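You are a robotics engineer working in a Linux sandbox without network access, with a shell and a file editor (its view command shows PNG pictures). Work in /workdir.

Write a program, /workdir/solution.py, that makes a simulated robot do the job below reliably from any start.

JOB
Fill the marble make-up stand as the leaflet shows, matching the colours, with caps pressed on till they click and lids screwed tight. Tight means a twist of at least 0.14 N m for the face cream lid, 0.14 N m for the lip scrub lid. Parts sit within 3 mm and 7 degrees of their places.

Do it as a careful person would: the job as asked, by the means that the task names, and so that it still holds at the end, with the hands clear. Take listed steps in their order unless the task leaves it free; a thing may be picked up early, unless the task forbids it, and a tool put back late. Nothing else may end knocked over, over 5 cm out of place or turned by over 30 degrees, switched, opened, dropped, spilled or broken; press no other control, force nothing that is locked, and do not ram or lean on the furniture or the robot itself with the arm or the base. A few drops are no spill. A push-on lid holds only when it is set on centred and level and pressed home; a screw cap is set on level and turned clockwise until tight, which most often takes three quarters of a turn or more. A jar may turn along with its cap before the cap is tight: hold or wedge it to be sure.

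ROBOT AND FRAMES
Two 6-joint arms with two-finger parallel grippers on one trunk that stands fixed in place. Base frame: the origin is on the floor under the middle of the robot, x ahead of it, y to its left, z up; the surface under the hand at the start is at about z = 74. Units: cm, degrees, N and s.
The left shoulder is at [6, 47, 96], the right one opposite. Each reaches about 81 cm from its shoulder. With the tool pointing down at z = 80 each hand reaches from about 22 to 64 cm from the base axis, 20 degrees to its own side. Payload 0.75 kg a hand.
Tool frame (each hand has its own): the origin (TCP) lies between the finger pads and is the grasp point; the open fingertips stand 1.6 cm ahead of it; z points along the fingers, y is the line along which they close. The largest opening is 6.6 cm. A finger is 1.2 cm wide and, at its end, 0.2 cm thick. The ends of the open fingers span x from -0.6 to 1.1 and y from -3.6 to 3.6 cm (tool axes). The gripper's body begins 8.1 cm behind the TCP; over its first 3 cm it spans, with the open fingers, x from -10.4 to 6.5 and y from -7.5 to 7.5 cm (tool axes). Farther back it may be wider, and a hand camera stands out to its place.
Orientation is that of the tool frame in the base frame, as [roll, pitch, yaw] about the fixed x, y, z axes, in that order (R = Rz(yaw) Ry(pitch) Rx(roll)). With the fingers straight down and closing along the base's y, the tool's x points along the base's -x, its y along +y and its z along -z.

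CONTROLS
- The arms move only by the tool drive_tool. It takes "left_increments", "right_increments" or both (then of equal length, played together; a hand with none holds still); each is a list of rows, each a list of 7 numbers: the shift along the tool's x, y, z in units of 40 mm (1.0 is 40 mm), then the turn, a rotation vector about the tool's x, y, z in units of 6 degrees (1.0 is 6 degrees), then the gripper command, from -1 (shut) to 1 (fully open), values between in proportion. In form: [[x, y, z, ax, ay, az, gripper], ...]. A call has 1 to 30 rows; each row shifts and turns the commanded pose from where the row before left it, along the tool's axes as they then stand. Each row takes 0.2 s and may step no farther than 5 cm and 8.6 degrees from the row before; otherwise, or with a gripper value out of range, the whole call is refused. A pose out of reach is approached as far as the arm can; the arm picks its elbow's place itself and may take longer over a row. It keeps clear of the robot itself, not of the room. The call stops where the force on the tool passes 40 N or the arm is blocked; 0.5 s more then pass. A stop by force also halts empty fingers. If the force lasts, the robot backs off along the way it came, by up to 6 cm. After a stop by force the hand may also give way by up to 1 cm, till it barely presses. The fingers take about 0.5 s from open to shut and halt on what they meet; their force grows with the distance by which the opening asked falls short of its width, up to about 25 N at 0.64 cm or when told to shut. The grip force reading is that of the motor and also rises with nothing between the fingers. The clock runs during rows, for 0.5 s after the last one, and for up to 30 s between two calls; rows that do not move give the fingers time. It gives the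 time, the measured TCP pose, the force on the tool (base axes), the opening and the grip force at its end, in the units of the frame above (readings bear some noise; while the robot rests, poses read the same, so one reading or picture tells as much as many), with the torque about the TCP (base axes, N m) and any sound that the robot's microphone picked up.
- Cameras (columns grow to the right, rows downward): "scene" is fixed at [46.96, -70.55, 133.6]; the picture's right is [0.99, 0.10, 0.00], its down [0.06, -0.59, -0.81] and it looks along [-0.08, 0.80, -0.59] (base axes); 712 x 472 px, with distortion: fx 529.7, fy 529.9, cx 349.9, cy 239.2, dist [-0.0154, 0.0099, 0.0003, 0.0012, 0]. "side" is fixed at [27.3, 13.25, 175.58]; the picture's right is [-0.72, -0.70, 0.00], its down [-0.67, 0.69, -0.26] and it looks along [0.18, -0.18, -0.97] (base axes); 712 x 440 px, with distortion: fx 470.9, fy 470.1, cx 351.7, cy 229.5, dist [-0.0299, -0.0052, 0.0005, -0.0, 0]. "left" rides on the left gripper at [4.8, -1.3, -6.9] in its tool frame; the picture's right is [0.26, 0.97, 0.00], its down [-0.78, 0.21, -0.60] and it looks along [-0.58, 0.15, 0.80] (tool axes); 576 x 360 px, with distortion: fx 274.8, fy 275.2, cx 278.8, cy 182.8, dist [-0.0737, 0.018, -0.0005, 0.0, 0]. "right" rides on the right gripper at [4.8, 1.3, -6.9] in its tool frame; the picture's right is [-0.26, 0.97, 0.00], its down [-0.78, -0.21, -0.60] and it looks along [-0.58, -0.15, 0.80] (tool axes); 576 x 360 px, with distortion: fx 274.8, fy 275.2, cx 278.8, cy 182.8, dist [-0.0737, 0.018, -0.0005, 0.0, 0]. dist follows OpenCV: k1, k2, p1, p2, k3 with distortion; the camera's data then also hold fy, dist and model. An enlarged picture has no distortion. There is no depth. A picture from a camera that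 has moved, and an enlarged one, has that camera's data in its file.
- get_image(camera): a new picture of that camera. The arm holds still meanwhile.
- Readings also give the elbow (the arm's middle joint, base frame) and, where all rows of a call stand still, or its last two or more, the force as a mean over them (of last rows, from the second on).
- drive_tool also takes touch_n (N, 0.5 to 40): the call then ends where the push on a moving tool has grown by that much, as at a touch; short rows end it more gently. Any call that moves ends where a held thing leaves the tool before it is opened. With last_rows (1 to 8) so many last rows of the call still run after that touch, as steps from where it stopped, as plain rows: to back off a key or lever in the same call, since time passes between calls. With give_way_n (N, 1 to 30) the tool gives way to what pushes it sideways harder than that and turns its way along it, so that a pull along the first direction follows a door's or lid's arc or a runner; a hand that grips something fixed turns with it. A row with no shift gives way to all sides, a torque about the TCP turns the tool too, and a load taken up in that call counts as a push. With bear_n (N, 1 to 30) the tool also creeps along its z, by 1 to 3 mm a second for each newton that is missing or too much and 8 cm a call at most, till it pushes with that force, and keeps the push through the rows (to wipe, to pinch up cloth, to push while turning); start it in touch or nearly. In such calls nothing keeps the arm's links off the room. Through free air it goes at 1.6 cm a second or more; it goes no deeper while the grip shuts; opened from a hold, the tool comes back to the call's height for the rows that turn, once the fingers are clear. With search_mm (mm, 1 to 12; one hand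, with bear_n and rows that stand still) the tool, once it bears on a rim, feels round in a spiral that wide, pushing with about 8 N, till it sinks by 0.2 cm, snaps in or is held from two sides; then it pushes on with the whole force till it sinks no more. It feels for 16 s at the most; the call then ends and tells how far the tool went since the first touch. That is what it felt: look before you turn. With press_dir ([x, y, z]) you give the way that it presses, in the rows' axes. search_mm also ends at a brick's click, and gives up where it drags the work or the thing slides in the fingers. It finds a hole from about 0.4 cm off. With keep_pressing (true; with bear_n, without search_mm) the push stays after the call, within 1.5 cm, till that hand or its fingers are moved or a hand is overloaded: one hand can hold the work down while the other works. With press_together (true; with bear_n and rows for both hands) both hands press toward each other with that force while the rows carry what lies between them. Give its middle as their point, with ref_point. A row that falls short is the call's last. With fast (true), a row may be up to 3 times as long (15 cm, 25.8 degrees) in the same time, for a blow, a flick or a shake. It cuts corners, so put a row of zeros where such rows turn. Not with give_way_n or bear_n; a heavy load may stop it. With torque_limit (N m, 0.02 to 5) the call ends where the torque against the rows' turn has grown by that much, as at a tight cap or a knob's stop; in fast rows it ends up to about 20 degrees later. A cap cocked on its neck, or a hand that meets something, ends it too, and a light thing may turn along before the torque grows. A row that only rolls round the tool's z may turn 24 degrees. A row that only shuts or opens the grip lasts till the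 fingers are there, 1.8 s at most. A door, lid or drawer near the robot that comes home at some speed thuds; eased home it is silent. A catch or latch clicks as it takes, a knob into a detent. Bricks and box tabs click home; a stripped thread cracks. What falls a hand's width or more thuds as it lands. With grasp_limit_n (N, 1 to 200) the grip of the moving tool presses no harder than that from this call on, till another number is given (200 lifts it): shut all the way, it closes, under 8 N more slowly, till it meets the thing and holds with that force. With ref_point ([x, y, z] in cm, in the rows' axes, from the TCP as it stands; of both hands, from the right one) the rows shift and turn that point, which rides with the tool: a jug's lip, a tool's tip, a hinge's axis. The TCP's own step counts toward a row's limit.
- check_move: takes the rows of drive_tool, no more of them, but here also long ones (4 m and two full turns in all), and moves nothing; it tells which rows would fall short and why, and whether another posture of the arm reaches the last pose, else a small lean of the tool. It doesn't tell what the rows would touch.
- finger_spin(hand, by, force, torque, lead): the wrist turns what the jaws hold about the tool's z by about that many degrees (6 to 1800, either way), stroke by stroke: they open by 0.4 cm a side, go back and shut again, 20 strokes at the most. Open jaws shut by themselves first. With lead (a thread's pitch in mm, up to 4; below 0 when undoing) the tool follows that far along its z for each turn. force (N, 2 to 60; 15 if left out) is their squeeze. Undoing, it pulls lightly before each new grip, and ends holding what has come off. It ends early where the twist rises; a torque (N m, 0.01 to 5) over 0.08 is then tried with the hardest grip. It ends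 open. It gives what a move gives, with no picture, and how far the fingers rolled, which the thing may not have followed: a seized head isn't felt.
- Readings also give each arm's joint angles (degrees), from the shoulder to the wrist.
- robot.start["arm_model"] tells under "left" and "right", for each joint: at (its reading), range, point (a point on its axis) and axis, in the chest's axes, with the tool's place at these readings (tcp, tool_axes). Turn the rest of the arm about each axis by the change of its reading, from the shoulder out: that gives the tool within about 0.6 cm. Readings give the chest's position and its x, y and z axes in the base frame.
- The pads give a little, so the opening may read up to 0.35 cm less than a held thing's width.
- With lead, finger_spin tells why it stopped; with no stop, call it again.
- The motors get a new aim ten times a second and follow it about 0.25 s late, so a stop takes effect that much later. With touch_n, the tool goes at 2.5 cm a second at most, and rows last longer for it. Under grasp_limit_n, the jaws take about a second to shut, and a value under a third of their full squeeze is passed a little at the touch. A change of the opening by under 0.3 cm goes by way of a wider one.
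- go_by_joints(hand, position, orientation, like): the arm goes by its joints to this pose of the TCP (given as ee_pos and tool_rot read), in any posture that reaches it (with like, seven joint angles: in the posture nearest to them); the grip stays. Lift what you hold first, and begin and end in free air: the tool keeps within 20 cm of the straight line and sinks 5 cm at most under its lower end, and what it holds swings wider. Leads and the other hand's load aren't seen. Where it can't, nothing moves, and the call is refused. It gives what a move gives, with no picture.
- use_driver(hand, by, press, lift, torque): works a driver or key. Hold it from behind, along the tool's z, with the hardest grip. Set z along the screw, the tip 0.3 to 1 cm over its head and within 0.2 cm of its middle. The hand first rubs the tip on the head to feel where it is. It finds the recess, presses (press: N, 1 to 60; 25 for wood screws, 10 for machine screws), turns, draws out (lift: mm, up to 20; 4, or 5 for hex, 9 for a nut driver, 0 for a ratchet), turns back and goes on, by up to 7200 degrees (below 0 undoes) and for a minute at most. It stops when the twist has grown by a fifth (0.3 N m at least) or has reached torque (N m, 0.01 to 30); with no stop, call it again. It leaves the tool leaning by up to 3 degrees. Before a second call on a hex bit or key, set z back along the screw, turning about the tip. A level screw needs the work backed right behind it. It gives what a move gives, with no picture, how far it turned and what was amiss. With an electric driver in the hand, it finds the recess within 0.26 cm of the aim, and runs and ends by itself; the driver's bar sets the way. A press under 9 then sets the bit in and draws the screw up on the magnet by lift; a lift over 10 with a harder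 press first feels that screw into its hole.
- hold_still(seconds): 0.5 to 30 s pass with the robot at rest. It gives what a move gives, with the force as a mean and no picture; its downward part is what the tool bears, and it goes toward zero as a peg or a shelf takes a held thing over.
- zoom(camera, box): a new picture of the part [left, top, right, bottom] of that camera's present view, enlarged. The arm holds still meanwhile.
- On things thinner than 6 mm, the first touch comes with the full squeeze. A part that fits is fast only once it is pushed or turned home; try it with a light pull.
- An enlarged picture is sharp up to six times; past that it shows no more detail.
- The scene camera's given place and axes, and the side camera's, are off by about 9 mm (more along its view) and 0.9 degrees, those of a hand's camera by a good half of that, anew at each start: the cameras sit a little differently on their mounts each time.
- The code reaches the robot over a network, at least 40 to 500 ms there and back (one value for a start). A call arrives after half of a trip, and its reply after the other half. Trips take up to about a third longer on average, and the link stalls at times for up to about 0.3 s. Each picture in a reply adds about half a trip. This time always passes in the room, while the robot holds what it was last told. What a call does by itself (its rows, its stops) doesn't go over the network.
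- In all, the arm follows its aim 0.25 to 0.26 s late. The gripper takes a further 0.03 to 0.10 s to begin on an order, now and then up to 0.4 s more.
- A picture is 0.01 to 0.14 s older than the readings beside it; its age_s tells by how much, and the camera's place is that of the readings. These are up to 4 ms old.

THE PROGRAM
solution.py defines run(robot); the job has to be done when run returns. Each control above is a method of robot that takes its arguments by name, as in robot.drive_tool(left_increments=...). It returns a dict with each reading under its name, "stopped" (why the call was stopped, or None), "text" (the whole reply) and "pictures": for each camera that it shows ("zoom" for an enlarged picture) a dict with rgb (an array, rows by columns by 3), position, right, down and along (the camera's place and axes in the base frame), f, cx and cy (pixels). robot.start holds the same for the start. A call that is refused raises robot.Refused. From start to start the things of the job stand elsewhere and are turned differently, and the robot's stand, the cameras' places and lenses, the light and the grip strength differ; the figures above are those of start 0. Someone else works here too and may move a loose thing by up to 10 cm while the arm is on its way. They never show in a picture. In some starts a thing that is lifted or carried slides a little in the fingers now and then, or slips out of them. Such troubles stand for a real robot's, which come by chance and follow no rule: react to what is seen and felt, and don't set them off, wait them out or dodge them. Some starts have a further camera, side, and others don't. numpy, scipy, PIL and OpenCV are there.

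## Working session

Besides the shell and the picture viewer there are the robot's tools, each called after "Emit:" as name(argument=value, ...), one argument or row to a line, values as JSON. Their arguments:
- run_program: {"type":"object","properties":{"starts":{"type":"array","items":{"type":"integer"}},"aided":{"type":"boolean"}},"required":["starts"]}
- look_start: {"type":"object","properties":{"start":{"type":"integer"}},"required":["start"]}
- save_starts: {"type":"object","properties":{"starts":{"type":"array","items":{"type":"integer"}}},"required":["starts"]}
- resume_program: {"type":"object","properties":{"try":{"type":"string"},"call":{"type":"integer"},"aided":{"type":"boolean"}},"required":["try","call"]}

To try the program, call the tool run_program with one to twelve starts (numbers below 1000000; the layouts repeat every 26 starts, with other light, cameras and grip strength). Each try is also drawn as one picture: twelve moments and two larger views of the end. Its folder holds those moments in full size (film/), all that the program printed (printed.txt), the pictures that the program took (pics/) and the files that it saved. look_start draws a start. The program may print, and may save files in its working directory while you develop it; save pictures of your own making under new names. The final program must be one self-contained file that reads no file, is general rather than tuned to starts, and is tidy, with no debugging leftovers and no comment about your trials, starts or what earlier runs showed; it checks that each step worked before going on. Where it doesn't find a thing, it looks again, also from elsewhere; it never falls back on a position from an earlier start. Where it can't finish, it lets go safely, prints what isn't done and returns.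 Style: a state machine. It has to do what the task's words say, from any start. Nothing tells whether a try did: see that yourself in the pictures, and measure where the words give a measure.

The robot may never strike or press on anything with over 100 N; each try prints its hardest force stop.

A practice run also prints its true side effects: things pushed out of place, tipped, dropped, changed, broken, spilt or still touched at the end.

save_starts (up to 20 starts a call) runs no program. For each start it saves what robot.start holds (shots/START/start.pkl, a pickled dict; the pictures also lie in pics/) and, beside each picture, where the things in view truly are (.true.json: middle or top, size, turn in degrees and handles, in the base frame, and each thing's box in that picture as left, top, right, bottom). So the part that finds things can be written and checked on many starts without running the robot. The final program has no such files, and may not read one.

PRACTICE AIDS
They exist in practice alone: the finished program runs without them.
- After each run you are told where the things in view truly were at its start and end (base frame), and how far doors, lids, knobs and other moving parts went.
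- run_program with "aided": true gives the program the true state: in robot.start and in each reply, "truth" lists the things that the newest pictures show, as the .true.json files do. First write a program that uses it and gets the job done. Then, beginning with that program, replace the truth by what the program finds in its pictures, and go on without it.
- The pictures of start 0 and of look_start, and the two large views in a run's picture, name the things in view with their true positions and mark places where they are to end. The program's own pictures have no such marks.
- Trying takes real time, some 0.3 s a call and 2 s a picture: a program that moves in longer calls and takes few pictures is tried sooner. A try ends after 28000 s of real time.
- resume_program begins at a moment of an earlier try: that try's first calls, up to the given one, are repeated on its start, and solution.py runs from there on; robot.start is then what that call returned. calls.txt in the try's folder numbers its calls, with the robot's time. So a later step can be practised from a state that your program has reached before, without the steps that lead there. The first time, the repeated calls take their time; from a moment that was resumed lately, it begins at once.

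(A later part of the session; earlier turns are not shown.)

```bash
cd /workdir && cat src/60_scene.py src/70_plan.py src/80_job.py
```

```text
# ----------------------------------------------------------------- the scene

# Of each kind of part: its height, the radius of its foot and of its widest
# place, the height and the width at which the fingers take it, and how far
# they open for that.
Kind = namedtuple("Kind", "height foot radius grip_height grip_width opening")
KINDS = {
    "lipstick": Kind(6.3, 1.0, 1.0, 4.3, 1.48, 3.0),
    "cap": Kind(3.8, 1.0, 1.0, 2.7, 2.0, 3.4),
    "pot": Kind(3.7, 2.1, 2.85, 2.6, 4.2, 5.6),
    "lid": Kind(1.5, 1.95, 1.95, 1.15, 3.9, 5.2),
    "brush": Kind(8.1, 1.1, 1.65, 7.3, 3.3, 4.8),
}
LEAFLET_HALF, LEAFLET_LEAN = 21.0, radians(30)
WORK_AREA = ((22, 85), (-58, 58))
LIKE_ENOUGH = 0.5


class Part:
    def __init__(self, kind, colour):
        self.kind, self.colour = kind, colour
        self.name = "brush" if kind == "brush" else f"{colour} {kind}"
        self.size = KINDS[kind]
        self.shape = shape_of(kind, colour)
        self.pose = None
        self.placed = False

    def middle(self, pose=None):
        return apply(self.pose if pose is None else pose, UP * self.size.height / 2)

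    def seen_in(self, view, pose, slimmer=0.0):
        return squeezed(inverse(view.pose) @ pose, slimmer)

    def gloss(self):
        """The sigma of the share by which the part may look too slim."""
        return 0.04 if self.kind in ("lipstick", "cap", "brush") else 0.01


class Scene:
    """What is known of the table: the stand, the leaflet behind it and the parts."""

    def __init__(self):
        self.stand = self.leaflet = self.colours = None
        self.parts = [Part(kind, c) for kind in ("lipstick", "cap") for c in STICK_COLOURS]
        self.parts += [Part(kind, c) for kind in ("pot", "lid") for c in POT_COLOURS]
        self.parts.append(Part("brush", "brown"))

    def part(self, kind, colour):
        return next(p for p in self.parts if (p.kind, p.colour) == (kind, colour))

    def over_stand(self, points, margin=0.0):
        local = apply(inverse(self.stand), points)
        return np.all(np.abs(local[..., :2]) < np.add(STAND_HALF, margin), axis=-1)

    def on_free_table(self, points):
        (x0, x1), (y0, y1) = WORK_AREA
        x, y = points[..., 0], points[..., 1]
        local = apply(inverse(self.leaflet), points)
        behind = (np.abs(local[..., 0]) < LEAFLET_HALF) & (local[..., 1] > 0)
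        return (x > x0) & (x < x1) & (y > y0) & (y < y1) & ~behind & ~self.over_stand(points)

    def find_leaflet(self, views):
        """Finds the leaflet's lower edge: table in front of it, paper behind."""
        (x0, x1), (y0, y1) = WORK_AREA
        x, y = np.meshgrid(np.arange(x0, x1 + 10, 0.5), np.arange(y0, y1, 0.5))
        grid = np.stack([x, y, np.full_like(x, TABLE_Z)], axis=-1)
        paper, count = np.zeros_like(x), np.full_like(x, 0.3)
        for view in views:
            local = apply(inverse(view.pose), grid)
            uv = view.project(local)
            seen = view.inside(uv) * (local[..., 2] > 1) * sample(view.clear, uv)
            paper += seen * (sample(view.maps["grey"], uv) - sample(view.maps["table"], uv))
            count += seen
        paper = np.where(self.over_stand(grid, 3.5), -1, paper / count)
        along = np.linspace(-LEAFLET_HALF, LEAFLET_HALF, 29)
        strips = np.array([[(u, v, 0) for u in along] for v in (0.6, 1.5, -0.6, -1.5)])
        best = (-np.inf, None)
        for yaw in radians(np.arange(-125, -54, 2)):
            points = grid[::2, ::2].reshape(-1, 1, 3) + (strips @ rot_z(yaw).T).reshape(-1, 3)
            values = sample(paper, (points[..., :2] - (x0, y0)) / 0.5).reshape(-1, 2, 2 * len(along)).mean(axis=2)
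            scores = values[:, 0] - values[:, 1]
            k = scores.argmax()
            if scores[k] > best[0]:
                best = (scores[k], frame(rot_z(yaw), grid[::2, ::2].reshape(-1, 3)[k]))
        self.leaflet = best[1]
        return best[0] > 0.8

    def clear_for(self, view, part, pose):
        """The pixels in which nothing known can hide the part."""
        clear, eye = view.clear, view.pose[:3, 3]
        distance = norm((part.middle(pose) - eye)[:2])
        for other in self.parts:
            if other is not part and other.pose is not None and norm((other.middle() - eye)[:2]) < distance - 1.5:
                clear = clear * (1 - view.cover(other.shape, inverse(view.pose) @ other.pose, grow=2))
        return clear

    def likeness(self, views, part, pose):
        marks = np.array([v.likeness(part.shape, part.seen_in(v, pose), v.clear) for v in views])
        weights = np.sqrt(marks[:, 1]) * (0.3 + marks[:, 0])
        return float(np.average(marks[:, 0], weights=weights)) if weights.any() else None

    def refine(self, views, part, pose, sigma=0.6):
        """Fits the place and the heading of a part that rests on something level."""
        middle = part.middle(pose)

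        def moved(x):
            return shifted(turned(pose, rot_z(x[3]), middle), x[:3])
        items = [(v, part.shape, lambda x, v=v: part.seen_in(v, moved(x), x[4]), self.clear_for(v, part, pose))
                 for v in views]
        scale = max(v.f / norm(middle - v.pose[:3, 3]) for v in views)
        reach = int(np.clip(sigma * scale, 4, 24))
        fit = fit_contours(items, [sigma, sigma, 0.08, 0.25, part.gloss()], (reach, reach // 2 + 1, 3))
        return moved(fit.x)

    def guesses(self, view, part):
        """Poses in which a part may stand behind the patches of its colour."""
        middles, sizes = view.blobs(part.colour)
        height = part.size.height
        shares = {"lipstick": (0.25, 0.5, 0.9), "cap": (0.5, 0.9), "brush": (0.85,)}.get(part.kind, (0.6,))
        yaws = radians([0, 22, 45, 67] if part.kind == "pot" else [0])
        for middle, size in zip(middles, sizes):
            tries = []
            for share in shares:
                (point,), (area,) = view.on_level(middle, TABLE_Z + share * height)
                if self.on_free_table(point) and 0.15 * part.size.foot ** 2 < size * area < 80:
                    tries += [standing(point[0], point[1], TABLE_Z, yaw) for yaw in yaws]
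            marks = [self.likeness([view], part, pose) or 0 for pose in tries]
            if tries and max(marks) > 0.3:
                yield max(marks), tries[int(np.argmax(marks))]

    def spot(self, views, parts):
        """Looks for loose parts in the views; notes and returns those that it finds."""
        offers = []
        for part in parts:
            guesses = sorted(((m, pose, v) for v in views for m, pose in self.guesses(v, part)), key=lambda g: -g[0])
            tried = []
            for _, pose, view in guesses:
                if len(tried) < 5 and all(norm(pose[:3, 3] - other) > 1.0 for other in tried):
                    tried.append(pose[:3, 3])
                    pose = self.refine([view], part, pose, 1.0)
                    offers.append((self.likeness(views, part, pose) or 0, part, pose))
        found = []
        for mark, part, pose in sorted(offers, key=lambda offer: -offer[0]):
            rivals = found + [p for p in self.parts if p not in parts and p.pose is not None]
            apart = all(norm((part.middle(pose) - p.middle())[:2]) > 0.8 * (part.size.foot + p.size.foot) for p in rivals)
            if mark > LIKE_ENOUGH and part not in found and apart:
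                shown = [v for v in views if (self.likeness([v], part, pose) or 0) > LIKE_ENOUGH]
                part.pose = self.refine(shown, part, pose, 0.4)
                part.mark = mark
                found.append(part)
        self.offers = offers
        return found


# ------------------------------------------------------------------ planning

PAD = np.array([0.3, 0.0, 0.8])     # the middle between the fingertips, in the tool frame
TRAVEL_Z = TABLE_Z + 11.0           # a carried part's foot is lifted this high
PLATFORM_X, PLATFORM_Z = 23.0, 84.0
TILTS = range(0, 61, 5)


def box_points(xs, ys, zs, spacing):
    axes = [np.linspace(a, b, int((b - a) / spacing) + 2) for a, b in (xs, ys, zs)]
    return np.array(list(itertools.product(*axes)))


def hand_points(arm, opening):
    """Points on the hand, and how much room each of them needs."""
    points = []
    for z in (1.46, 0.8, 0, -1, -2, -3, -4.5, -6, -7.5):
        x0, x1, y0, y1 = (np.interp(-z, [-f[0] for f in FINGER], [f[k] for f in FINGER]) for k in range(1, 5))
        points += [(x, side * (opening / 2 + y), z) for side in (1, -1)
                   for x, y in ((x0, y0), (x1, y0), (x0, y1), (x1, y1), ((x0 + x1) / 2, y1))]
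    camera = -1.3 * arm.sign
    points = np.vstack([points, box_points((-2.2, 2.2), (-7.5, 7.5), (-11, -8.1), 2.3),
                        box_points((3.6, 6.5), (camera - 2.2, camera + 2.2), (-9.5, -6.3), 2.3),
                        box_points((-10.4, -5.5), (-2.4, 2.4), (-14.5, -9.5), 2.6),
                        box_points((-3.5, 3.5), (-3, 3), (-19, -12), 4)])
    return points, np.minimum(0.1 + 0.06 * (1.46 - points[:, 2]), 0.7)


class Obstacles:
    """What the hand must keep off, with the parts as upright cylinders."""

    def __init__(self, scene, without=()):
        self.to_stand, self.to_leaflet = inverse(scene.stand), inverse(scene.leaflet)
        posts = [(0, 0, 0, 0)]
        for part in scene.parts:
            if part.pose is not None and part not in without:
                posts += self.posts_of(part)
        self.posts = np.array(posts)

    @staticmethod
    def posts_of(part):
        size, T = part.size, part.pose
        if lean(T) > 20:
            return [(*p[:2], size.radius, p[2] + size.radius)
                    for p in apply(T, np.outer([0.15, 0.5, 0.85], UP * size.height))]
        if part.kind == "pot":
            corners = apply(T, [(x, y, 2.9) for x in (-1.1, 1.1) for y in (-1.1, 1.1)])
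            return [(x, y, 1.3, z) for x, y, z in corners] + [(*T[:2, 3], 1.5, T[2, 3] + size.height)]
        return [(*T[:2, 3], size.radius, T[2, 3] + size.height)]

    def room(self, points, needs):
        """The least room that the points have to spare: above the table and the stand, and from all else."""
        local = apply(self.to_stand, points)
        beside = (np.abs(local[:, :2]) - STAND_HALF).max(axis=1) - 0.25
        floor = np.minimum(local[:, 2], np.maximum(beside, local[:, 2] - STAND_HEIGHT))
        across = norm(points[:, None, :2] - self.posts[:, :2], axis=2) - self.posts[:, 2] - 0.2
        posts = np.maximum(across, points[:, 2:] - self.posts[:, 3] - 0.1).min(axis=1)
        u, v, z = apply(self.to_leaflet, points).T
        leaflet = np.maximum(np.abs(u) - LEAFLET_HALF - 2, z * np.sin(LEAFLET_LEAN) - v * np.cos(LEAFLET_LEAN) - 0.5)
        platform = np.maximum(points[:, 0] - PLATFORM_X, points[:, 2] - PLATFORM_Z)
        return (floor - needs).min(), (np.minimum(posts, np.minimum(leaflet, platform)) - needs).min()


Hold = namedtuple("Hold", "cost tool")
Leg = namedtuple("Leg", "cost arm tilt pick put goal")


def grasp(part, pose, turn, tilt):
    """The tool's pose for holding a part, turned and tilted against the part's axis."""
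    R = pose[:3, :3] @ tool_axes(turn, radians(tilt))
    return frame(R, apply(pose, UP * part.size.grip_height) - R @ PAD)


def lifted(part, pose, tool):
    """The tool's pose straight above, at the height for carrying."""
    low = apply(pose, np.vstack([piece.points for piece in part.shape]))[:, 2].min()
    return shifted(tool, UP * max(TRAVEL_Z - low, 4.5))


def hold_cost(arm, obstacles, hand, tool, rise):
    """How awkward a pose of the hand is; None where it can't be had."""
    q = arm.joints_for(tool)
    margin = joint_margin(q)
    if margin < 0 or arm.margin(shifted(tool, UP * rise)) < -8:
        return None
    floor, room = obstacles.room(apply(tool, hand[0]), hand[1])
    if floor < 0 or room < 0:
        return None
    return 4 * np.exp(-room / 0.7) + 2 * np.exp(-margin / 10) + (q[3] / 1.2) ** 2 + (q[5] / 2.2) ** 2


def holds(arm, obstacles, part, pose, tilts=TILTS):
    """For each tilt against the part's axis, the best way to hold the part in this pose."""
    hand = hand_points(arm, part.size.opening)
    first = grasp(part, pose, 0, 0)
    rise = lifted(part, pose, first)[2, 3] - first[2, 3]
    best = {}
    for tilt in tilts:
        for turn in radians(range(0, 360, 90 if part.kind == "pot" else 10)):
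            tool = grasp(part, pose, turn, tilt)
            cost = hold_cost(arm, obstacles, hand, tool, rise)
            if cost is not None:
                cost += (lean(tool @ frame(rot_x(np.pi))) / 45) ** 2
                if tilt not in best or cost < best[tilt].cost:
                    best[tilt] = Hold(cost, tool)
    return best


def best_leg(arms, picks, puts, goal):
    legs = [Leg(picks[arm][t].cost + puts[arm][t].cost, arm, t, picks[arm][t].tool, puts[arm][t].tool, goal)
            for arm in arms for t in picks[arm] if t in puts[arm]]
    return min(legs, key=lambda leg: leg.cost, default=None)


def free_spots(scene, obstacles, count=3):
    """Places on the table, within both arms' reach, that have the most room around them."""
    points = np.array([(x, y, TABLE_Z) for x in np.arange(33, 47, 1.5) for y in np.arange(-15, 16, 1.5)])
    room = (norm(points[:, None, :2] - obstacles.posts[:, :2], axis=2) - obstacles.posts[:, 2]).min(axis=1)
    room = np.minimum(room, (np.abs(apply(obstacles.to_stand, points)[:, :2]) - STAND_HALF).max(axis=1) + 1)
    merit = np.minimum(room, 8) - 0.2 * np.hypot(points[:, 0] - 37, points[:, 1])
    spots = []
    for k in np.argsort(-merit):
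        if len(spots) < count and room[k] > 4 and all(norm(points[k] - s) > 4 for s in spots):
            spots.append(points[k])
    return spots


def plan(arms, scene, part, goal, base=None):
    """The first leg of the best way to bring a part to its goal, where it is to sit on base."""
    obstacles = Obstacles(scene, (part,))
    picks = {arm: holds(arm, obstacles, part, part.pose) for arm in arms}
    puts = {arm: holds(arm, Obstacles(scene, (part, base)), part, goal) for arm in arms}
    best = best_leg(arms, picks, puts, goal)
    if best and best.cost < 6:
        return best
    for spot in free_spots(scene, obstacles):
        for yaw in radians([0, 30, 60] if part.kind == "pot" else [0]):
            halt = standing(*spot, yaw)
            there = {arm: holds(arm, obstacles, part, halt) for arm in arms}
            first, second = best_leg(arms, picks, there, halt), best_leg(arms, there, puts, goal)
            if first and second and (best is None or first.cost + second.cost + 1 < best.cost):
                best = first._replace(cost=first.cost + second.cost + 1)
    return best


# ------------------------------------------------------------------- the job

SURVEY_SPOTS = [(37, 4), (38, 26), (52, 27), (66, 22), (58, 41)]
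DEPTH = {"lipstick": 1.8, "pot": 1.2, "brush": 1.8}


class Trouble(Exception):
    """A step didn't work out."""


class Job:
    def __init__(self, robot):
        self.robot = robot
        self.arms = [Arm(robot, side) for side in ("left", "right")]
        self.scene = Scene()

    def other(self, arm):
        return self.arms[1 - self.arms.index(arm)]

    def rest(self, arm):
        T = frame(tool_axes(0, 0), (32, arm.sign * 46, TABLE_Z + 26))
        if norm(arm.pose[:3, 3] - T[:3, 3]) > 4:
            arm.travel(T)

    def measure(self, arm):
        gauge, scene = Gauge(arm), self.scene
        arm.travel(arm.reachable_gaze(np.array([52, 5, TABLE_Z + STAND_HEIGHT]), 25, 12, 38))
        views = []
        for width in (2.2, WIDEST):
            arm.open_to(width)
            views.append(arm.look())
        gauge.add_fingers(views)
        arm.register(views[1])
        found, guess = match_labels(views[1], [p.colours for p in PLACES])
        scene.colours = STICK_COLOURS + POT_COLOURS
        gauge.add_first(views[1], found, guess, scene.colours)
        for swing, tilt, distance, roll, aside in MEASURING_VIEWS:
            target = apply(gauge.stand(gauge.x), (-aside * arm.sign, -1, STAND_HEIGHT))
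            T = arm.reachable_gaze(target, swing, tilt, distance, roll)
            if T is not None:
                arm.travel(T)
                gauge.add(arm.look())
        gauge.refit()
        if scene.stand is None:
            scene.stand = gauge.stand(gauge.x)
        arm.base = scene.stand @ inverse(gauge.stand(gauge.x))
        for view in gauge.views:
            arm.register(view)
        return gauge.views

    def survey(self):
        views, table_views = [], []
        for arm in self.arms:
            self.rest(arm)
        for arm in self.arms:
            views += self.measure(arm)
            for x, y in SURVEY_SPOTS:
                arm.travel(arm.reachable_gaze(np.array([x, y * arm.sign, TABLE_Z]), 10, 5, 34))
                table_views.append(arm.look())
            self.rest(arm)
        self.scene.find_leaflet(views + table_views)
        self.scene.spot(table_views, self.scene.parts)

    def goal_of(self, part):
        scene = self.scene
        if part.kind == "brush":
            return scene.stand @ standing(*BRUSH_SPOT, STAND_HEIGHT - DEPTH["brush"]), None
        place = PLACES[scene.colours.index(part.colour)]
        if part.kind == place.kind:
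            return scene.stand @ standing(*place.spot, STAND_HEIGHT - DEPTH[part.kind]), None
        base = scene.part(place.kind, part.colour)
        return base.pose @ standing(0, 0, {"cap": 3.2, "lid": 2.9}[part.kind]), base

    def grab(self, part, leg):
        arm, size = leg.arm, part.size
        self.rest(self.other(arm))
        arm.grip = size.opening
        arm.travel(lifted(part, part.pose, leg.pick))
        rise = size.height - size.grip_height + 2.3
        arm.slide(shifted(leg.pick, UP * rise))
        view = arm.look(arm.box_around(part.middle(), size.height / 2 + 2.5))
        was = part.pose
        part.pose = self.scene.refine([view], part, was)
        mark = self.scene.likeness([view], part, part.pose)
        DEBUG.seen(self, arm, view, part, 'close', mark, part.pose[:3, 3] - was[:3, 3])
        tool = part.pose @ inverse(was) @ leg.pick if part.kind == "pot" else shifted(leg.pick, part.pose[:3, 3] - was[:3, 3])
        for height in (rise - 0.5, 1.5, 0.8, 0.4):
            arm.settle(shifted(tool, UP * height), PAD, 0.2, 0.4, 3)
        ok = arm.settle(tool, PAD, 0.09, 0.1)
        DEBUG.say('settled', ok, arm.offset(tool, PAD) * 10)
        arm.open_to(size.grip_width + 0.2)
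        arm.open_to(0)
        held = inverse(arm.pose) @ part.pose
        held[1, 3] -= apply(held, UP * size.grip_height)[1]
        DEBUG.state(self, arm, part, 'shut')
        arm.slide(lifted(part, part.pose, tool))
        DEBUG.state(self, arm, part, 'lifted')
        return held

    def watch(self, arm, target):
        """Brings the other hand's camera to look at a point from the side."""
        watcher = self.other(arm)
        busy = apply(arm.pose, hand_points(arm, arm.opening)[0])
        busy = np.vstack([busy + UP * z for z in (0, 5, 10)])
        own = hand_points(watcher, watcher.opening)
        obstacles = Obstacles(self.scene)
        best = (np.inf, None)
        for swing, tilt, distance in itertools.product(range(-40, 61, 20), (25, 35, 45), (28, 34, 40)):
            T = watcher.gaze(target, swing, tilt, distance)
            points = apply(T, own[0])
            if watcher.margin(T) < 2 or points[:, 2].min() < TRAVEL_Z + 1 or obstacles.room(points, own[1])[1] < 2:
                continue
            if norm(points[::3, None] - busy[::3], axis=2).min() < 6:
                continue
            eye = apply(T, watcher.mount()[:3, 3])
            sight = (eye - target) / norm(eye - target)
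            level = sight[:2] / norm(sight[:2])
            cost = 3 * abs(level @ arm.pose[:2, 1] * 0 + level[0] * arm.pose[1, 1] - level[1] * arm.pose[0, 1]) ** 2
            cost += distance / 20 + abs(tilt - 35) / 30 + abs(swing - 10) / 80
            best = min(best, (cost, T), key=lambda b: b[0])
        watcher.travel(best[1])
        return watcher

    def gauge_held(self, arm, watcher, part, held, base, target):
        """Measures, with both cameras, where the part sits in the hand, and where the stand and the base part are."""
        scene = self.scene
        views = [arm.look(), watcher.look(watcher.box_around(target, 7))]
        tool = views[0].tool
        pad = apply(inverse(held), PAD)

        def pose(x):
            slip = twist(x[3:9])
            return tool @ frame(p=PAD) @ slip @ frame(p=-PAD) @ held

        def shift(x):
            return scene.stand @ standing(x[0], x[1], 0, x[2]) @ inverse(scene.stand)

        def base_pose(x):
            return shift(x) @ base.pose @ twist(np.r_[x[9:11], 0, x[11:13], 0])

        def eye(k, x):
            return twist(x[13 + 8 * k:19 + 8 * k]) @ inverse(views[k].pose)
        sigma = [0.15, 0.15, 0.01, 0.4, 0.05, 0.4, 0.02, 0.12, 0.02, 0.05, 0.05, 0.03, 0.03]
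        sigma += ([0.03] * 3 + [0.0015] * 3 + [part.gloss()] * 2) * 2
        hand = views[1].cover(finger_shape(arm.opening), inverse(views[1].pose) @ tool, grow=4)
        stand_items, items = [], []
        for k, view in enumerate(views):
            clear = view.clear * (1 - hand) if k else view.clear
            mine = 1 - view.cover(part.shape, inverse(view.pose) @ tool @ held, grow=5)
            rest = clear * mine
            for other in scene.parts:
                if other is not part and other.pose is not None:
                    rest = rest * (1 - view.cover(other.shape, inverse(view.pose) @ other.pose, grow=4))
            stand_items.append((view, stand_shape(scene.colours), lambda x, k=k: eye(k, x) @ shift(x) @ scene.stand, rest))
            items.append((view, part.shape, lambda x, k=k: squeezed(eye(k, x) @ pose(x), x[19 + 8 * k]),
                          clear * scene.clear_for(view, part, tool @ held)))
            if base:
                items.append((view, base.shape, lambda x, k=k: squeezed(eye(k, x) @ base_pose(x), x[20 + 8 * k]),
                              clear * mine * scene.clear_for(view, base, base.pose)))
        fit = fit_contours(stand_items + items, sigma, (14, 8, 4, 3))
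        DEBUG.held(self, arm, part, views, stand_items + items, fit, pose(fit.x))
        if base:
            base.pose = base_pose(fit.x)
        change = shift(fit.x)
        for other in scene.parts:
            if other.placed and other is not base:
                other.pose = change @ other.pose
        scene.stand = change @ scene.stand
        return inverse(tool) @ pose(fit.x)

    def tool_for(self, part, held, goal, near):
        """The tool pose, close to another, that puts the held part at its goal."""
        now = near @ held
        R = align(now[:3, 2], goal[:3, 2]) @ now[:3, :3]
        if part.kind == "pot":
            R = rot_z(wrap(heading(goal[:, 0]) - heading(R[:, 0]), np.pi / 2)) @ R
        return frame(R, goal[:3, 3]) @ inverse(held)
```

```bash
cd /workdir && cat exp/debug.py exp/e6.py dev.py; ls runs/009_start1; cat runs/009_start1/printed.txt | head -150
```

```text
import pickle,time
np.set_printoptions(precision=2,suppress=True,linewidth=170)
class Debug:
    def __init__(s): s.n=0;s.off=np.eye(4);s.log=[]
    def tname(s,p):
        pre={'teal':'face cream','yellow':'lip scrub'}
        return 'powder brush' if p.kind=='brush' else f'{pre[p.colour]} {p.kind}' if p.colour in pre else f'{p.colour} lipstick'+(' cap' if p.kind=='cap' else '')
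    def truth(s,arm,name):
        t=[t for t in arm.reply.get('truth') or [] if t['name']==name];return t[0] if t else None
    def say(s,*a): print('  ',*a)
    def rel(s,job,arm,part):
        t=s.truth(arm,s.tname(part));S=s.truth(arm,'marble make-up stand')
        if not t or not S: return ''
        return f"true c={t['centre']} z={t['foot_top_z']} tilt={t['tilt']} yaw={t['yaw']} uv={(rot_z(radians(S['yaw'])).T@np.subtract(t['centre'],S['centre']))[:2]} S={S['centre'][:2]},{S['yaw']}"
    def state(s,job,arm,part,tag):
        r=arm.reply;print('  ',tag,'t',r['time_s'],'op',arm.opening,'gf',r[arm.side+'_grip_force'],'F',r[arm.side+'_contact_force'],s.rel(job,arm,part),r['stopped'] or '',[(k,r[k]) for k in r if 'sound' in k or 'micro' in k or 'heard' in k] or '')
    def draw(s,v,shape,T,im,col=(0,255,0)):
        for p in shape:
            P=apply(T,p.points)
            if P[:,2].min()<.5: continue
            uv,h=v.outline(P); cv2.polylines(im,[np.round(np.clip(uv[h],-1e4,1e4)*16).astype(np.int32)],True,col,1,cv2.LINE_AA,4)
    def image(s,v): return np.clip(v.rgb*1.25,0,255).astype(np.uint8).copy()
    def save(s,ims,tag):
        s.n+=1;h=min(i.shape[0] for i in ims);cv2.imwrite(f'd{s.n:03d}_{tag}.jpg'.replace(' ','_'),np.hstack([i[:h][::-1,::-1] for i in ims])[...,::-1])
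    def seen(s,job,arm,v,part,tag,*a):
        im=s.image(v)
        if part.pose is not None: s.draw(v,part.shape,part.seen_in(v,part.pose),im)
        s.save([im],tag+'_'+part.name);print('  ',tag,*a,f'd{s.n}')
    def held(s,job,arm,part,views,items,fit,P):
        ims=[s.image(v) for v in views];sh=[]
        for v,shape,pose,clear in items:
            im=ims[views.index(v)];s.draw(v,shape,pose(fit.x),im);c=v.contour(shape,pose(fit.x),3,clear);sh.append(f'{(np.abs(v.misfit(c,pose(fit.x)))<1.5).sum()}/{c.offered}')
            for p in c.found: cv2.circle(im,tuple(np.round(p).astype(int)),1,(255,0,255),-1)
        s.save(ims,'held_'+part.name);x=fit.x
        print('   held: stand',x[:2]*10,'slip',x[3:6]*10,np.degrees(x[6:9]).round(1),'base',x[9:11]*10,np.degrees(x[11:13]).round(1),*sh,'lean %.1f'%lean(P),f'd{s.n}')
DEBUG=Debug()
def run(robot):
    job=Job(robot);job.survey();sc=job.scene;print([p.name for p in sc.parts if p.pose is None],untwist(sc.stand),untwist(sc.leaflet))
    for name in (('lipstick','red'),('lipstick','pink'),('pot','yellow'),('brush','brown')):
        part=sc.part(*name);goal,base=job.goal_of(part);leg=plan(job.arms,sc,part,goal,base);arm=leg.arm
        print(part.name,arm.side,leg.tilt,leg.goal is goal)
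        if leg.goal is not goal: continue
        held=job.grab(part,leg);D=DEPTH[part.kind]
        T=job.tool_for(part,held,goal,leg.put);arm.travel(lifted(part,goal,T));arm.slide(shifted(T,UP*(D+1.5)))
        w=job.watch(arm,goal[:3,3]+UP*(D+1));DEBUG.state(job,arm,part,'hover')
        held=job.gauge_held(arm,w,part,held,base,goal[:3,3]+UP*(D+1));goal,base=job.goal_of(part)
        T=job.tool_for(part,held,goal,leg.put);foot=held[:3,3]
        for h,ac in((.8,.15),(.4,.06),(.15,.06),(-.1,.1),(-.4,.15)):
            n0=arm.reply['time_s'];ok=arm.settle(shifted(T,UP*(D+h)),foot,ac,.15,8)
            print('   h',h,ok,arm.offset(shifted(T,UP*(D+h)),foot)*10,'lean %.1f'%lean(arm.pose@held),'dt %.0f'%(arm.reply['time_s']-n0))
        DEBUG.state(job,arm,part,'entered')
        for k in range(12):
            arm.slide(shifted(arm.pose,-UP*.3));r=arm.reply;print('   push',arm.offset(T,foot)*10,r[arm.side+'_contact_force'])
            if r[arm.side+'_contact_force'][2]>14: break
        DEBUG.state(job,arm,part,'pushed');arm.open_to(part.size.opening);DEBUG.state(job,arm,part,'open')
        arm.slide(lifted(part,goal,T));DEBUG.state(job,arm,part,'away');part.pose=goal;part.placed=True
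        DEBUG.seen(job,w,w.look(w.box_around(goal[:3,3]+UP*3,6)),part,'after')
        job.rest(w)
    print(arm.reply['text'][:1500])
import glob,pickle,time,json,sys
for _f in sorted(glob.glob('/workdir/src/*.py')): exec(compile(open(_f).read(),_f,'exec'))
np.set_printoptions(precision=2,suppress=True,linewidth=170)
def pics(run,tag=None,cam=None):
    return [e for e in pickle.load(open(f'/workdir/runs/{run}/log.pkl','rb'))['log'] if e['kind']=='pic' and (tag is None or e['tag']==tag) and (cam is None or e['cam']==cam)]
def sheet(ims,out='a.png',cols=2,scale=1):
    ims=[cv2.resize(np.clip(i,0,255).astype(np.uint8),None,fx=scale,fy=scale,interpolation=cv2.INTER_AREA if scale<1 else cv2.INTER_CUBIC) for i in ims]
    h=max(i.shape[0] for i in ims);w=max(i.shape[1] for i in ims)
    W=np.zeros((h*((len(ims)+cols-1)//cols),w*cols,3),np.uint8)
    for k,i in enumerate(ims): W[k//cols*h:k//cols*h+i.shape[0],k%cols*w:k%cols*w+i.shape[1]]=i
    cv2.imwrite('/workdir/pics/'+out,W[...,::-1])
def rpy(a): return Rotation.from_euler('xyz',a,degrees=True).as_matrix()
def true_pose(e,name):
    t=[t for t in e['truth'] if t['name']==name or (name=='stand' and 'stand' in t['name'])][0]
    return standing(t['centre'][0],t['centre'][1],t['foot_top_z'][0],radians(t['yaw']))
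def draw(v,shape,T,im=None,col=(0,255,0)):
    im=np.clip(v.rgb*1.3,0,255).astype(np.uint8).copy() if im is None else im
    for p in shape:
        P=apply(T,p.points)
        if P[:,2].min()<.5: continue
        uv,h=v.outline(P); cv2.polylines(im,[np.round(uv[h]*16).astype(np.int32)],True,col,1,cv2.LINE_AA,4)
    return im
def load_views(run,tag=None):
    log,TR=pickle.load(open(f'/workdir/runs/{run}/log.pkl','rb'))[:2];out=[]
    for e in log:
        if tag and not tag(e['tag']): continue
        v=View(e['pic'],e['gain']);v.pose,v.tool,v.opening,v.tag,v.side,v.truth=e['pose'],e['tool'],e['opening'],e['tag'],e['side'],e['truth']
        v.clear=1-v.cover(finger_shape(v.opening),inverse(e['mount']),grow=int(v.f/90)).astype(np.float32);out.append(v)
    return out,TR
def tp(T,name):
    t=[t for t in T if t['name']==name][0];return standing(t['centre'][0],t['centre'][1],t['foot_top_z'][0],radians(t['yaw']))
def kc(name):
    w=name.split()
    if 'brush' in name: return 'brush','black'
    if w[-1] in('pot','lid'): return w[-1],'teal' if w[0]=='face' else 'yellow'
    return w[-1],w[0]
PAL=dict(table=(60,80,140),grey=(200,200,200),black=(0,0,0),teal=(0,200,180),purple=(140,0,200),pink=(255,150,200),red=(255,0,0),orange=(255,140,0),brown=(110,60,20),yellow=(255,255,0))
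def classes(v): return sum(v.maps[k][...,None].astype(np.float32)*np.array(c) for k,c in PAL.items())*(.5+.5*v.clear[...,None])
PAL['dim']=(110,110,110)
def tname(p):
    pre={'teal':'face cream','yellow':'lip scrub'}
    return 'powder brush' if p.kind=='brush' else f'{pre[p.colour]} {p.kind}' if p.colour in pre else f'{p.colour} lipstick'+(' cap' if p.kind=='cap' else '')
calls.txt
d001_close_red_lipstick.jpg
d002_held_red_lipstick.jpg
d003_after_red_lipstick.jpg
d004_close_pink_lipstick.jpg
d005_held_pink_lipstick.jpg
d006_after_pink_lipstick.jpg
d007_close_brush.jpg
d008_held_brush.jpg
d009_after_brush.jpg
film
film.png
pics
printed.txt
solution.py
[] [53.61  6.47 74.   -0.   -0.   -1.67] [68.   15.   74.   -0.   -0.   -1.62]
red lipstick left 10 True
   close 0.7913935072041193 [ 0.05  0.06 -0.09] d1
   settled True [-0.73  0.2  -0.55]
   shut t 223.6 op 1.29 gf 32.8 F [-3.5, 1.4, 1.6] true c=[50.3, 24.2, 77.2] z=[74.0, 80.3] tilt=0 yaw=-84.0 uv=[-17.38  -4.94] S=[53.4, 6.4],-96.0  
   lifted t 226.5 op 1.29 gf 32.6 F [-0.3, -1.3, -4.0] true c=[49.9, 24.3, 87.7] z=[84.5, 90.8] tilt=0 yaw=-85.0 uv=[-17.44  -5.35] S=[53.4, 6.4],-96.0  
   hover t 233.3 op 1.29 gf 33.0 F [2.3, -1.7, 3.3] true c=[58.5, 15.8, 80.9] z=[77.7, 84.1] tilt=0 yaw=-81.0 uv=[-9.88  4.09] S=[53.4, 6.4],-96.0  
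   held: stand [-0.26  0.3 ] slip [ 0.54  0.08 -1.08] [-0.4 -0.   0. ] base [0. 0.] [0. 0.] 202/202 157/157 51/52 66/67 lean 0.8 d2
   h 0.8 True [ 0.65 -0.31 -0.28] lean 0.7 dt 0
   h 0.4 True [-0.58  0.01  1.13] lean 0.2 dt 13
   h 0.15 True [-0.5   0.27 -0.37] lean 0.2 dt 3
   h -0.1 True [-0.28  0.02  0.23] lean 0.3 dt 1
   h -0.4 False [-0.72  0.64 -9.46] lean 0.3 dt 8
   entered t 257.9 op 1.29 gf 33.4 F [19.3, -11.0, -1.8] true c=[58.4, 16.0, 78.8] z=[75.6, 82.0] tilt=0 yaw=-82.0 uv=[-10.07   3.97] S=[53.4, 6.4],-96.0  
   push [-0.74  0.6   3.14] [9.0, -4.6, 7.3]
   push [-0.67  0.56  3.14] [-9.1, 6.8, 5.5]
   push [-0.59  0.52  3.04] [6.6, -2.6, 9.7]
   push [-0.49  0.52  2.94] [4.3, -2.2, 11.2]
   push [-0.11  0.29  2.84] [2.5, -1.0, 13.8]
   push [ 0.64 -0.19  2.54] [-3.5, 2.5, 16.3]
   pushed t 262.6 op 1.29 gf 33.2 F [-3.5, 2.5, 16.3] true c=[58.5, 15.9, 78.6] z=[75.5, 81.8] tilt=0 yaw=-82.0 uv=[-9.98  4.08] S=[53.4, 6.4],-96.0  
   open t 264.2 op 3.0 gf 0.0 F [-2.2, 2.5, 7.0] true c=[58.5, 15.9, 78.7] z=[75.5, 81.8] tilt=0 yaw=-82.0 uv=[-9.98  4.08] S=[53.4, 6.4],-96.0  
   away t 267.2 op 3.0 gf 0.2 F [-6.8, 4.2, -4.0] true c=[58.5, 15.9, 78.7] z=[75.5, 81.8] tilt=0 yaw=-82.0 uv=[-9.98  4.08] S=[53.4, 6.4],-96.0  
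   after d3
pink lipstick left 20 True
   close 0.8526946635401286 [-0.01  0.05 -0.08] d4
   settled True [ 0.41 -0.   -0.14]
   shut t 293.3 op 1.27 gf 33.0 F [-2.5, 1.8, 2.0] true c=[46.5, 26.6, 77.2] z=[74.0, 80.3] tilt=1 yaw=-93.0 uv=[-19.37  -8.97] S=[53.4, 6.4],-96.0  
   lifted t 296.1 op 1.27 gf 33.1 F [0.2, -0.4, -4.9] true c=[46.2, 26.7, 87.7] z=[84.6, 90.9] tilt=0 yaw=-92.0 uv=[-19.44  -9.28] S=[53.4, 6.4],-96.0  
   hover t 305.3 op 1.27 gf 33.3 F [2.2, -2.2, 3.4] true c=[57.8, 6.0, 83.3] z=[80.1, 86.4] tilt=1 yaw=-142.0 uv=[-0.06  4.42] S=[53.4, 6.4],-96.0  
   held: stand [ 0.25 -0.27] slip [ 0.19 -0.29 -1.44] [-0.7 -0.7  0.3] base [0. 0.] [0. 0.] 121/121 256/256 61/64 69/70 lean 1.7 d5
   h 0.8 True [-0.33 -1.04 -0.96] lean 0.3 dt 8
   h 0.4 True [0.29 0.36 0.54] lean 0.2 dt 6
   h 0.15 False [-1.31  0.57 -0.45] lean 0.1 dt 8
   h -0.1 True [ 0.18 -0.6  -0.06] lean 0.1 dt 3
   h -0.4 False [-1.44  1.42 -5.25] lean 0.6 dt 8
   entered t 338.2 op 1.26 gf 33.0 F [18.7, -14.5, -3.3] true c=[57.3, 6.0, 79.2] z=[76.0, 82.4] tilt=1 yaw=-140.0 uv=[-0.01  3.92] S=[53.4, 6.4],-96.0  
   push [-1.67  1.54  7.45] [-6.5, 6.1, 2.4]
   push [-1.4   1.29  6.25] [3.0, -2.6, 2.3]
   push [-1.48  1.15  3.25] [-14.1, 12.3, 4.7]
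   push [-0.35  0.5   2.94] [7.1, -5.0, 8.0]
   push [0.12 0.15 2.94] [-4.2, 4.2, 10.8]
   push [ 0.29 -0.1   2.94] [-12.2, 11.1, 11.6]
   push [ 0.84 -0.04  2.94] [-12.8, 10.2, 13.9]
   push [ 1.54 -0.6   2.84] [-0.4, 1.2, 16.8]
   pushed t 344.7 op 1.27 gf 32.9 F [-0.4, 1.2, 16.8] true c=[57.5, 5.9, 78.6] z=[75.5, 81.8] tilt=2 yaw=-139.0 uv=[0.07 4.13] S=[53.4, 6.4],-96.0  
   open t 347.2 op 2.98 gf 0.0 F [-5.5, 4.4, 0.0] true c=[57.4, 6.0, 78.7] z=[75.5, 81.8] tilt=0 yaw=-139.0 uv=[-0.02  4.02] S=[53.4, 6.4],-96.0  
   away t 349.8 op 2.98 gf 0.0 F [7.3, -6.2, -3.5] true c=[57.4, 6.0, 78.7] z=[75.5, 81.8] tilt=0 yaw=-139.0 uv=[-0.02  4.02] S=[53.4, 6.4],-96.0  
   after d6
yellow pot left 5 False
brush right 35 True
   close 0.7826469202163177 [-0.06 -0.07 -0.07] d7
   settled True [0.31 0.32 0.27]
   shut t 387.2 op 3.1 gf 32.7 F [-0.6, -1.4, 2.0] true c=[65.5, -16.4, 78.1] z=[74.0, 82.2] tilt=1 yaw=-78.0 uv=[21.41 14.42] S=[53.4, 6.4],-96.0  
   lifted t 390.0 op 3.1 gf 33.2 F [0.1, 0.1, -5.7] true c=[65.0, -16.5, 87.8] z=[83.8, 91.9] tilt=1 yaw=-78.0 uv=[21.56 13.93] S=[53.4, 6.4],-96.0  
   hover t 395.6 op 3.13 gf 32.8 F [1.4, 2.1, 3.3] true c=[50.1, 7.4, 83.0] z=[78.9, 87.1] tilt=1 yaw=-48.0 uv=[-0.65 -3.39] S=[53.4, 6.4],-96.0  
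   held: stand [-0.22 -0.06] slip [-2.2   0.02  2.08] [-0.6  0.2  0.4] base [0. 0.] [0. 0.] 80/81 320/321 70/111 72/92 lean 0.7 d8
   h 0.8 True [0.18 0.4  0.04] lean 0.1 dt 8
   h 0.4 True [0.06 0.02 1.24] lean 0.2 dt 1
   h 0.15 False [-0.98  0.41  0.05] lean 0.7 dt 8
   h -0.1 False [-0.3  -0.79 -2.75] lean 0.1 dt 8
   h -0.4 True [-0.3  -0.79  0.25] lean 0.1 dt 0
   entered t 421.1 op 3.09 gf 32.7 F [6.6, 8.6, -4.5] true c=[50.2, 6.7, 80.8] z=[76.7, 84.9] tilt=1 yaw=-49.0 uv=[ 0.04 -3.21] S=[53.4, 6.4],-96.0  
   push [-0.31 -1.61 13.9 ] [-4.9, -7.4, 2.4]
   push [-0.06 -1.21 11.99] [1.5, 1.3, 4.0]
   push [-0.05 -1.41  8.29] [3.7, 4.5, 2.4]
   push [-0.21 -1.38  6.3 ] [-4.7, -6.3, 3.4]
   push [-0.35 -1.22  2.53] [0.1, 0.6, 3.7]
   push [0.83 0.17 0.63] [7.0, 7.6, 7.3]
   push [1.05 0.45 0.71] [-1.1, -0.7, 7.6]
   push [1.59 1.14 0.71] [-0.1, 1.1, 9.4]
   push [3.07 3.19 0.64] [-1.0, -3.4, 7.0]
   push [2.86 3.07 0.65] [-5.9, -8.2, 10.8]
   push [3.17 3.38 0.55] [-5.9, -8.9, 12.9]
   push [4.   3.89 0.53] [-7.6, -10.7, 15.0]
   pushed t 430.7 op 3.09 gf 32.8 F [-7.6, -10.7, 15.0] true c=[50.3, 6.9, 79.5] z=[75.3, 83.6] tilt=2 yaw=-49.0 uv=[-0.17 -3.14] S=[53.4, 6.4],-96.0  
   open t 433.0 op 4.78 gf 0.1 F [-9.2, -11.6, 0.0] true c=[50.2, 6.7, 79.5] z=[75.4, 83.5] tilt=0 yaw=-49.0 uv=[ 0.04 -3.21] S=[53.4, 6.4],-96.0  
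   away t 435.8 op 4.78 gf 0.1 F [-4.5, -6.2, -2.3] true c=[50.2, 6.7, 79.5] z=[75.4, 83.5] tilt=0 yaw=-49.0 uv=[ 0.04 -3.21] S=[53.4, 6.4],-96.0  
   after d9
time_s: 435.8
left_ee_pos: [40.51, 17.82, 92.39]
left_tool_rot: [177.8, 33.5, 135.6]
left_contact_force: [-1.7, 1.4, 1.2]
left_torque: [0.02, 0.03, 0.04]
left_opening: 2.98
left_grip_force: 0.0
left_joint angles: [40.2, 5.8, 0.0, 117.0, 0.2, 23.8, -3.8]
left_elbow: [12.96, 40.94, 125.4]
right_ee_pos: [48.58, 6.43, 89.64]
right_tool_rot: [-176.4, 35.9, -125.7]
right_contact_force: [-4.5, -6.2, -2.3]
right_torque: [0.11, -0.09, 0.06]
right_opening: 4.78
right_grip_force: 0.1
right_joint angles: [52.1, 50.6, 0.0, 48.4, -3.2, 45.1, 0.4]
right_elbow: [22.76, -25.35, 110.68]
right joints allow a turn about the tool's z of: [170.0, -170.0]
chest position: [0.02, -0.01, 95.99]
chest axes: [[1.0, 0.0, 0.0], [0.0, 1.0, 0.0], [0.0, 0.0, 1.0]]
```

```bash
cd /workdir && python3 mont.py pics/a.png 2 0.6 runs/009_start1/d00[1-9]*.jpg; cat mont.py; ls pics | head -50; cat runs/009_start1/calls.txt | tail -5
```

```text
import sys
from PIL import Image
def mont(files,out,cols=2,scale=1.0):
    ims=[Image.open(f).convert('RGB') for f in files]
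    w=int(max(i.width for i in ims)*scale);h=int(max(i.height for i in ims)*scale)
    W=Image.new('RGB',(w*cols,h*((len(ims)+cols-1)//cols)))
    for k,i in enumerate(ims): W.paste(i.resize((int(i.width*scale),int(i.height*scale)),Image.LANCZOS),((k%cols)*w,(k//cols)*h))
    W.save(out)
if __name__=='__main__':
    mont(sys.argv[4:],sys.argv[1],int(sys.argv[2]),float(sys.argv[3]))
a.png
b.png
c.png
scenes.png
238 430.7 s drive_tool
239 433.0 s drive_tool
240 435.8 s drive_tool
241 435.9 s zoom
242 441.1 s drive_tool
```

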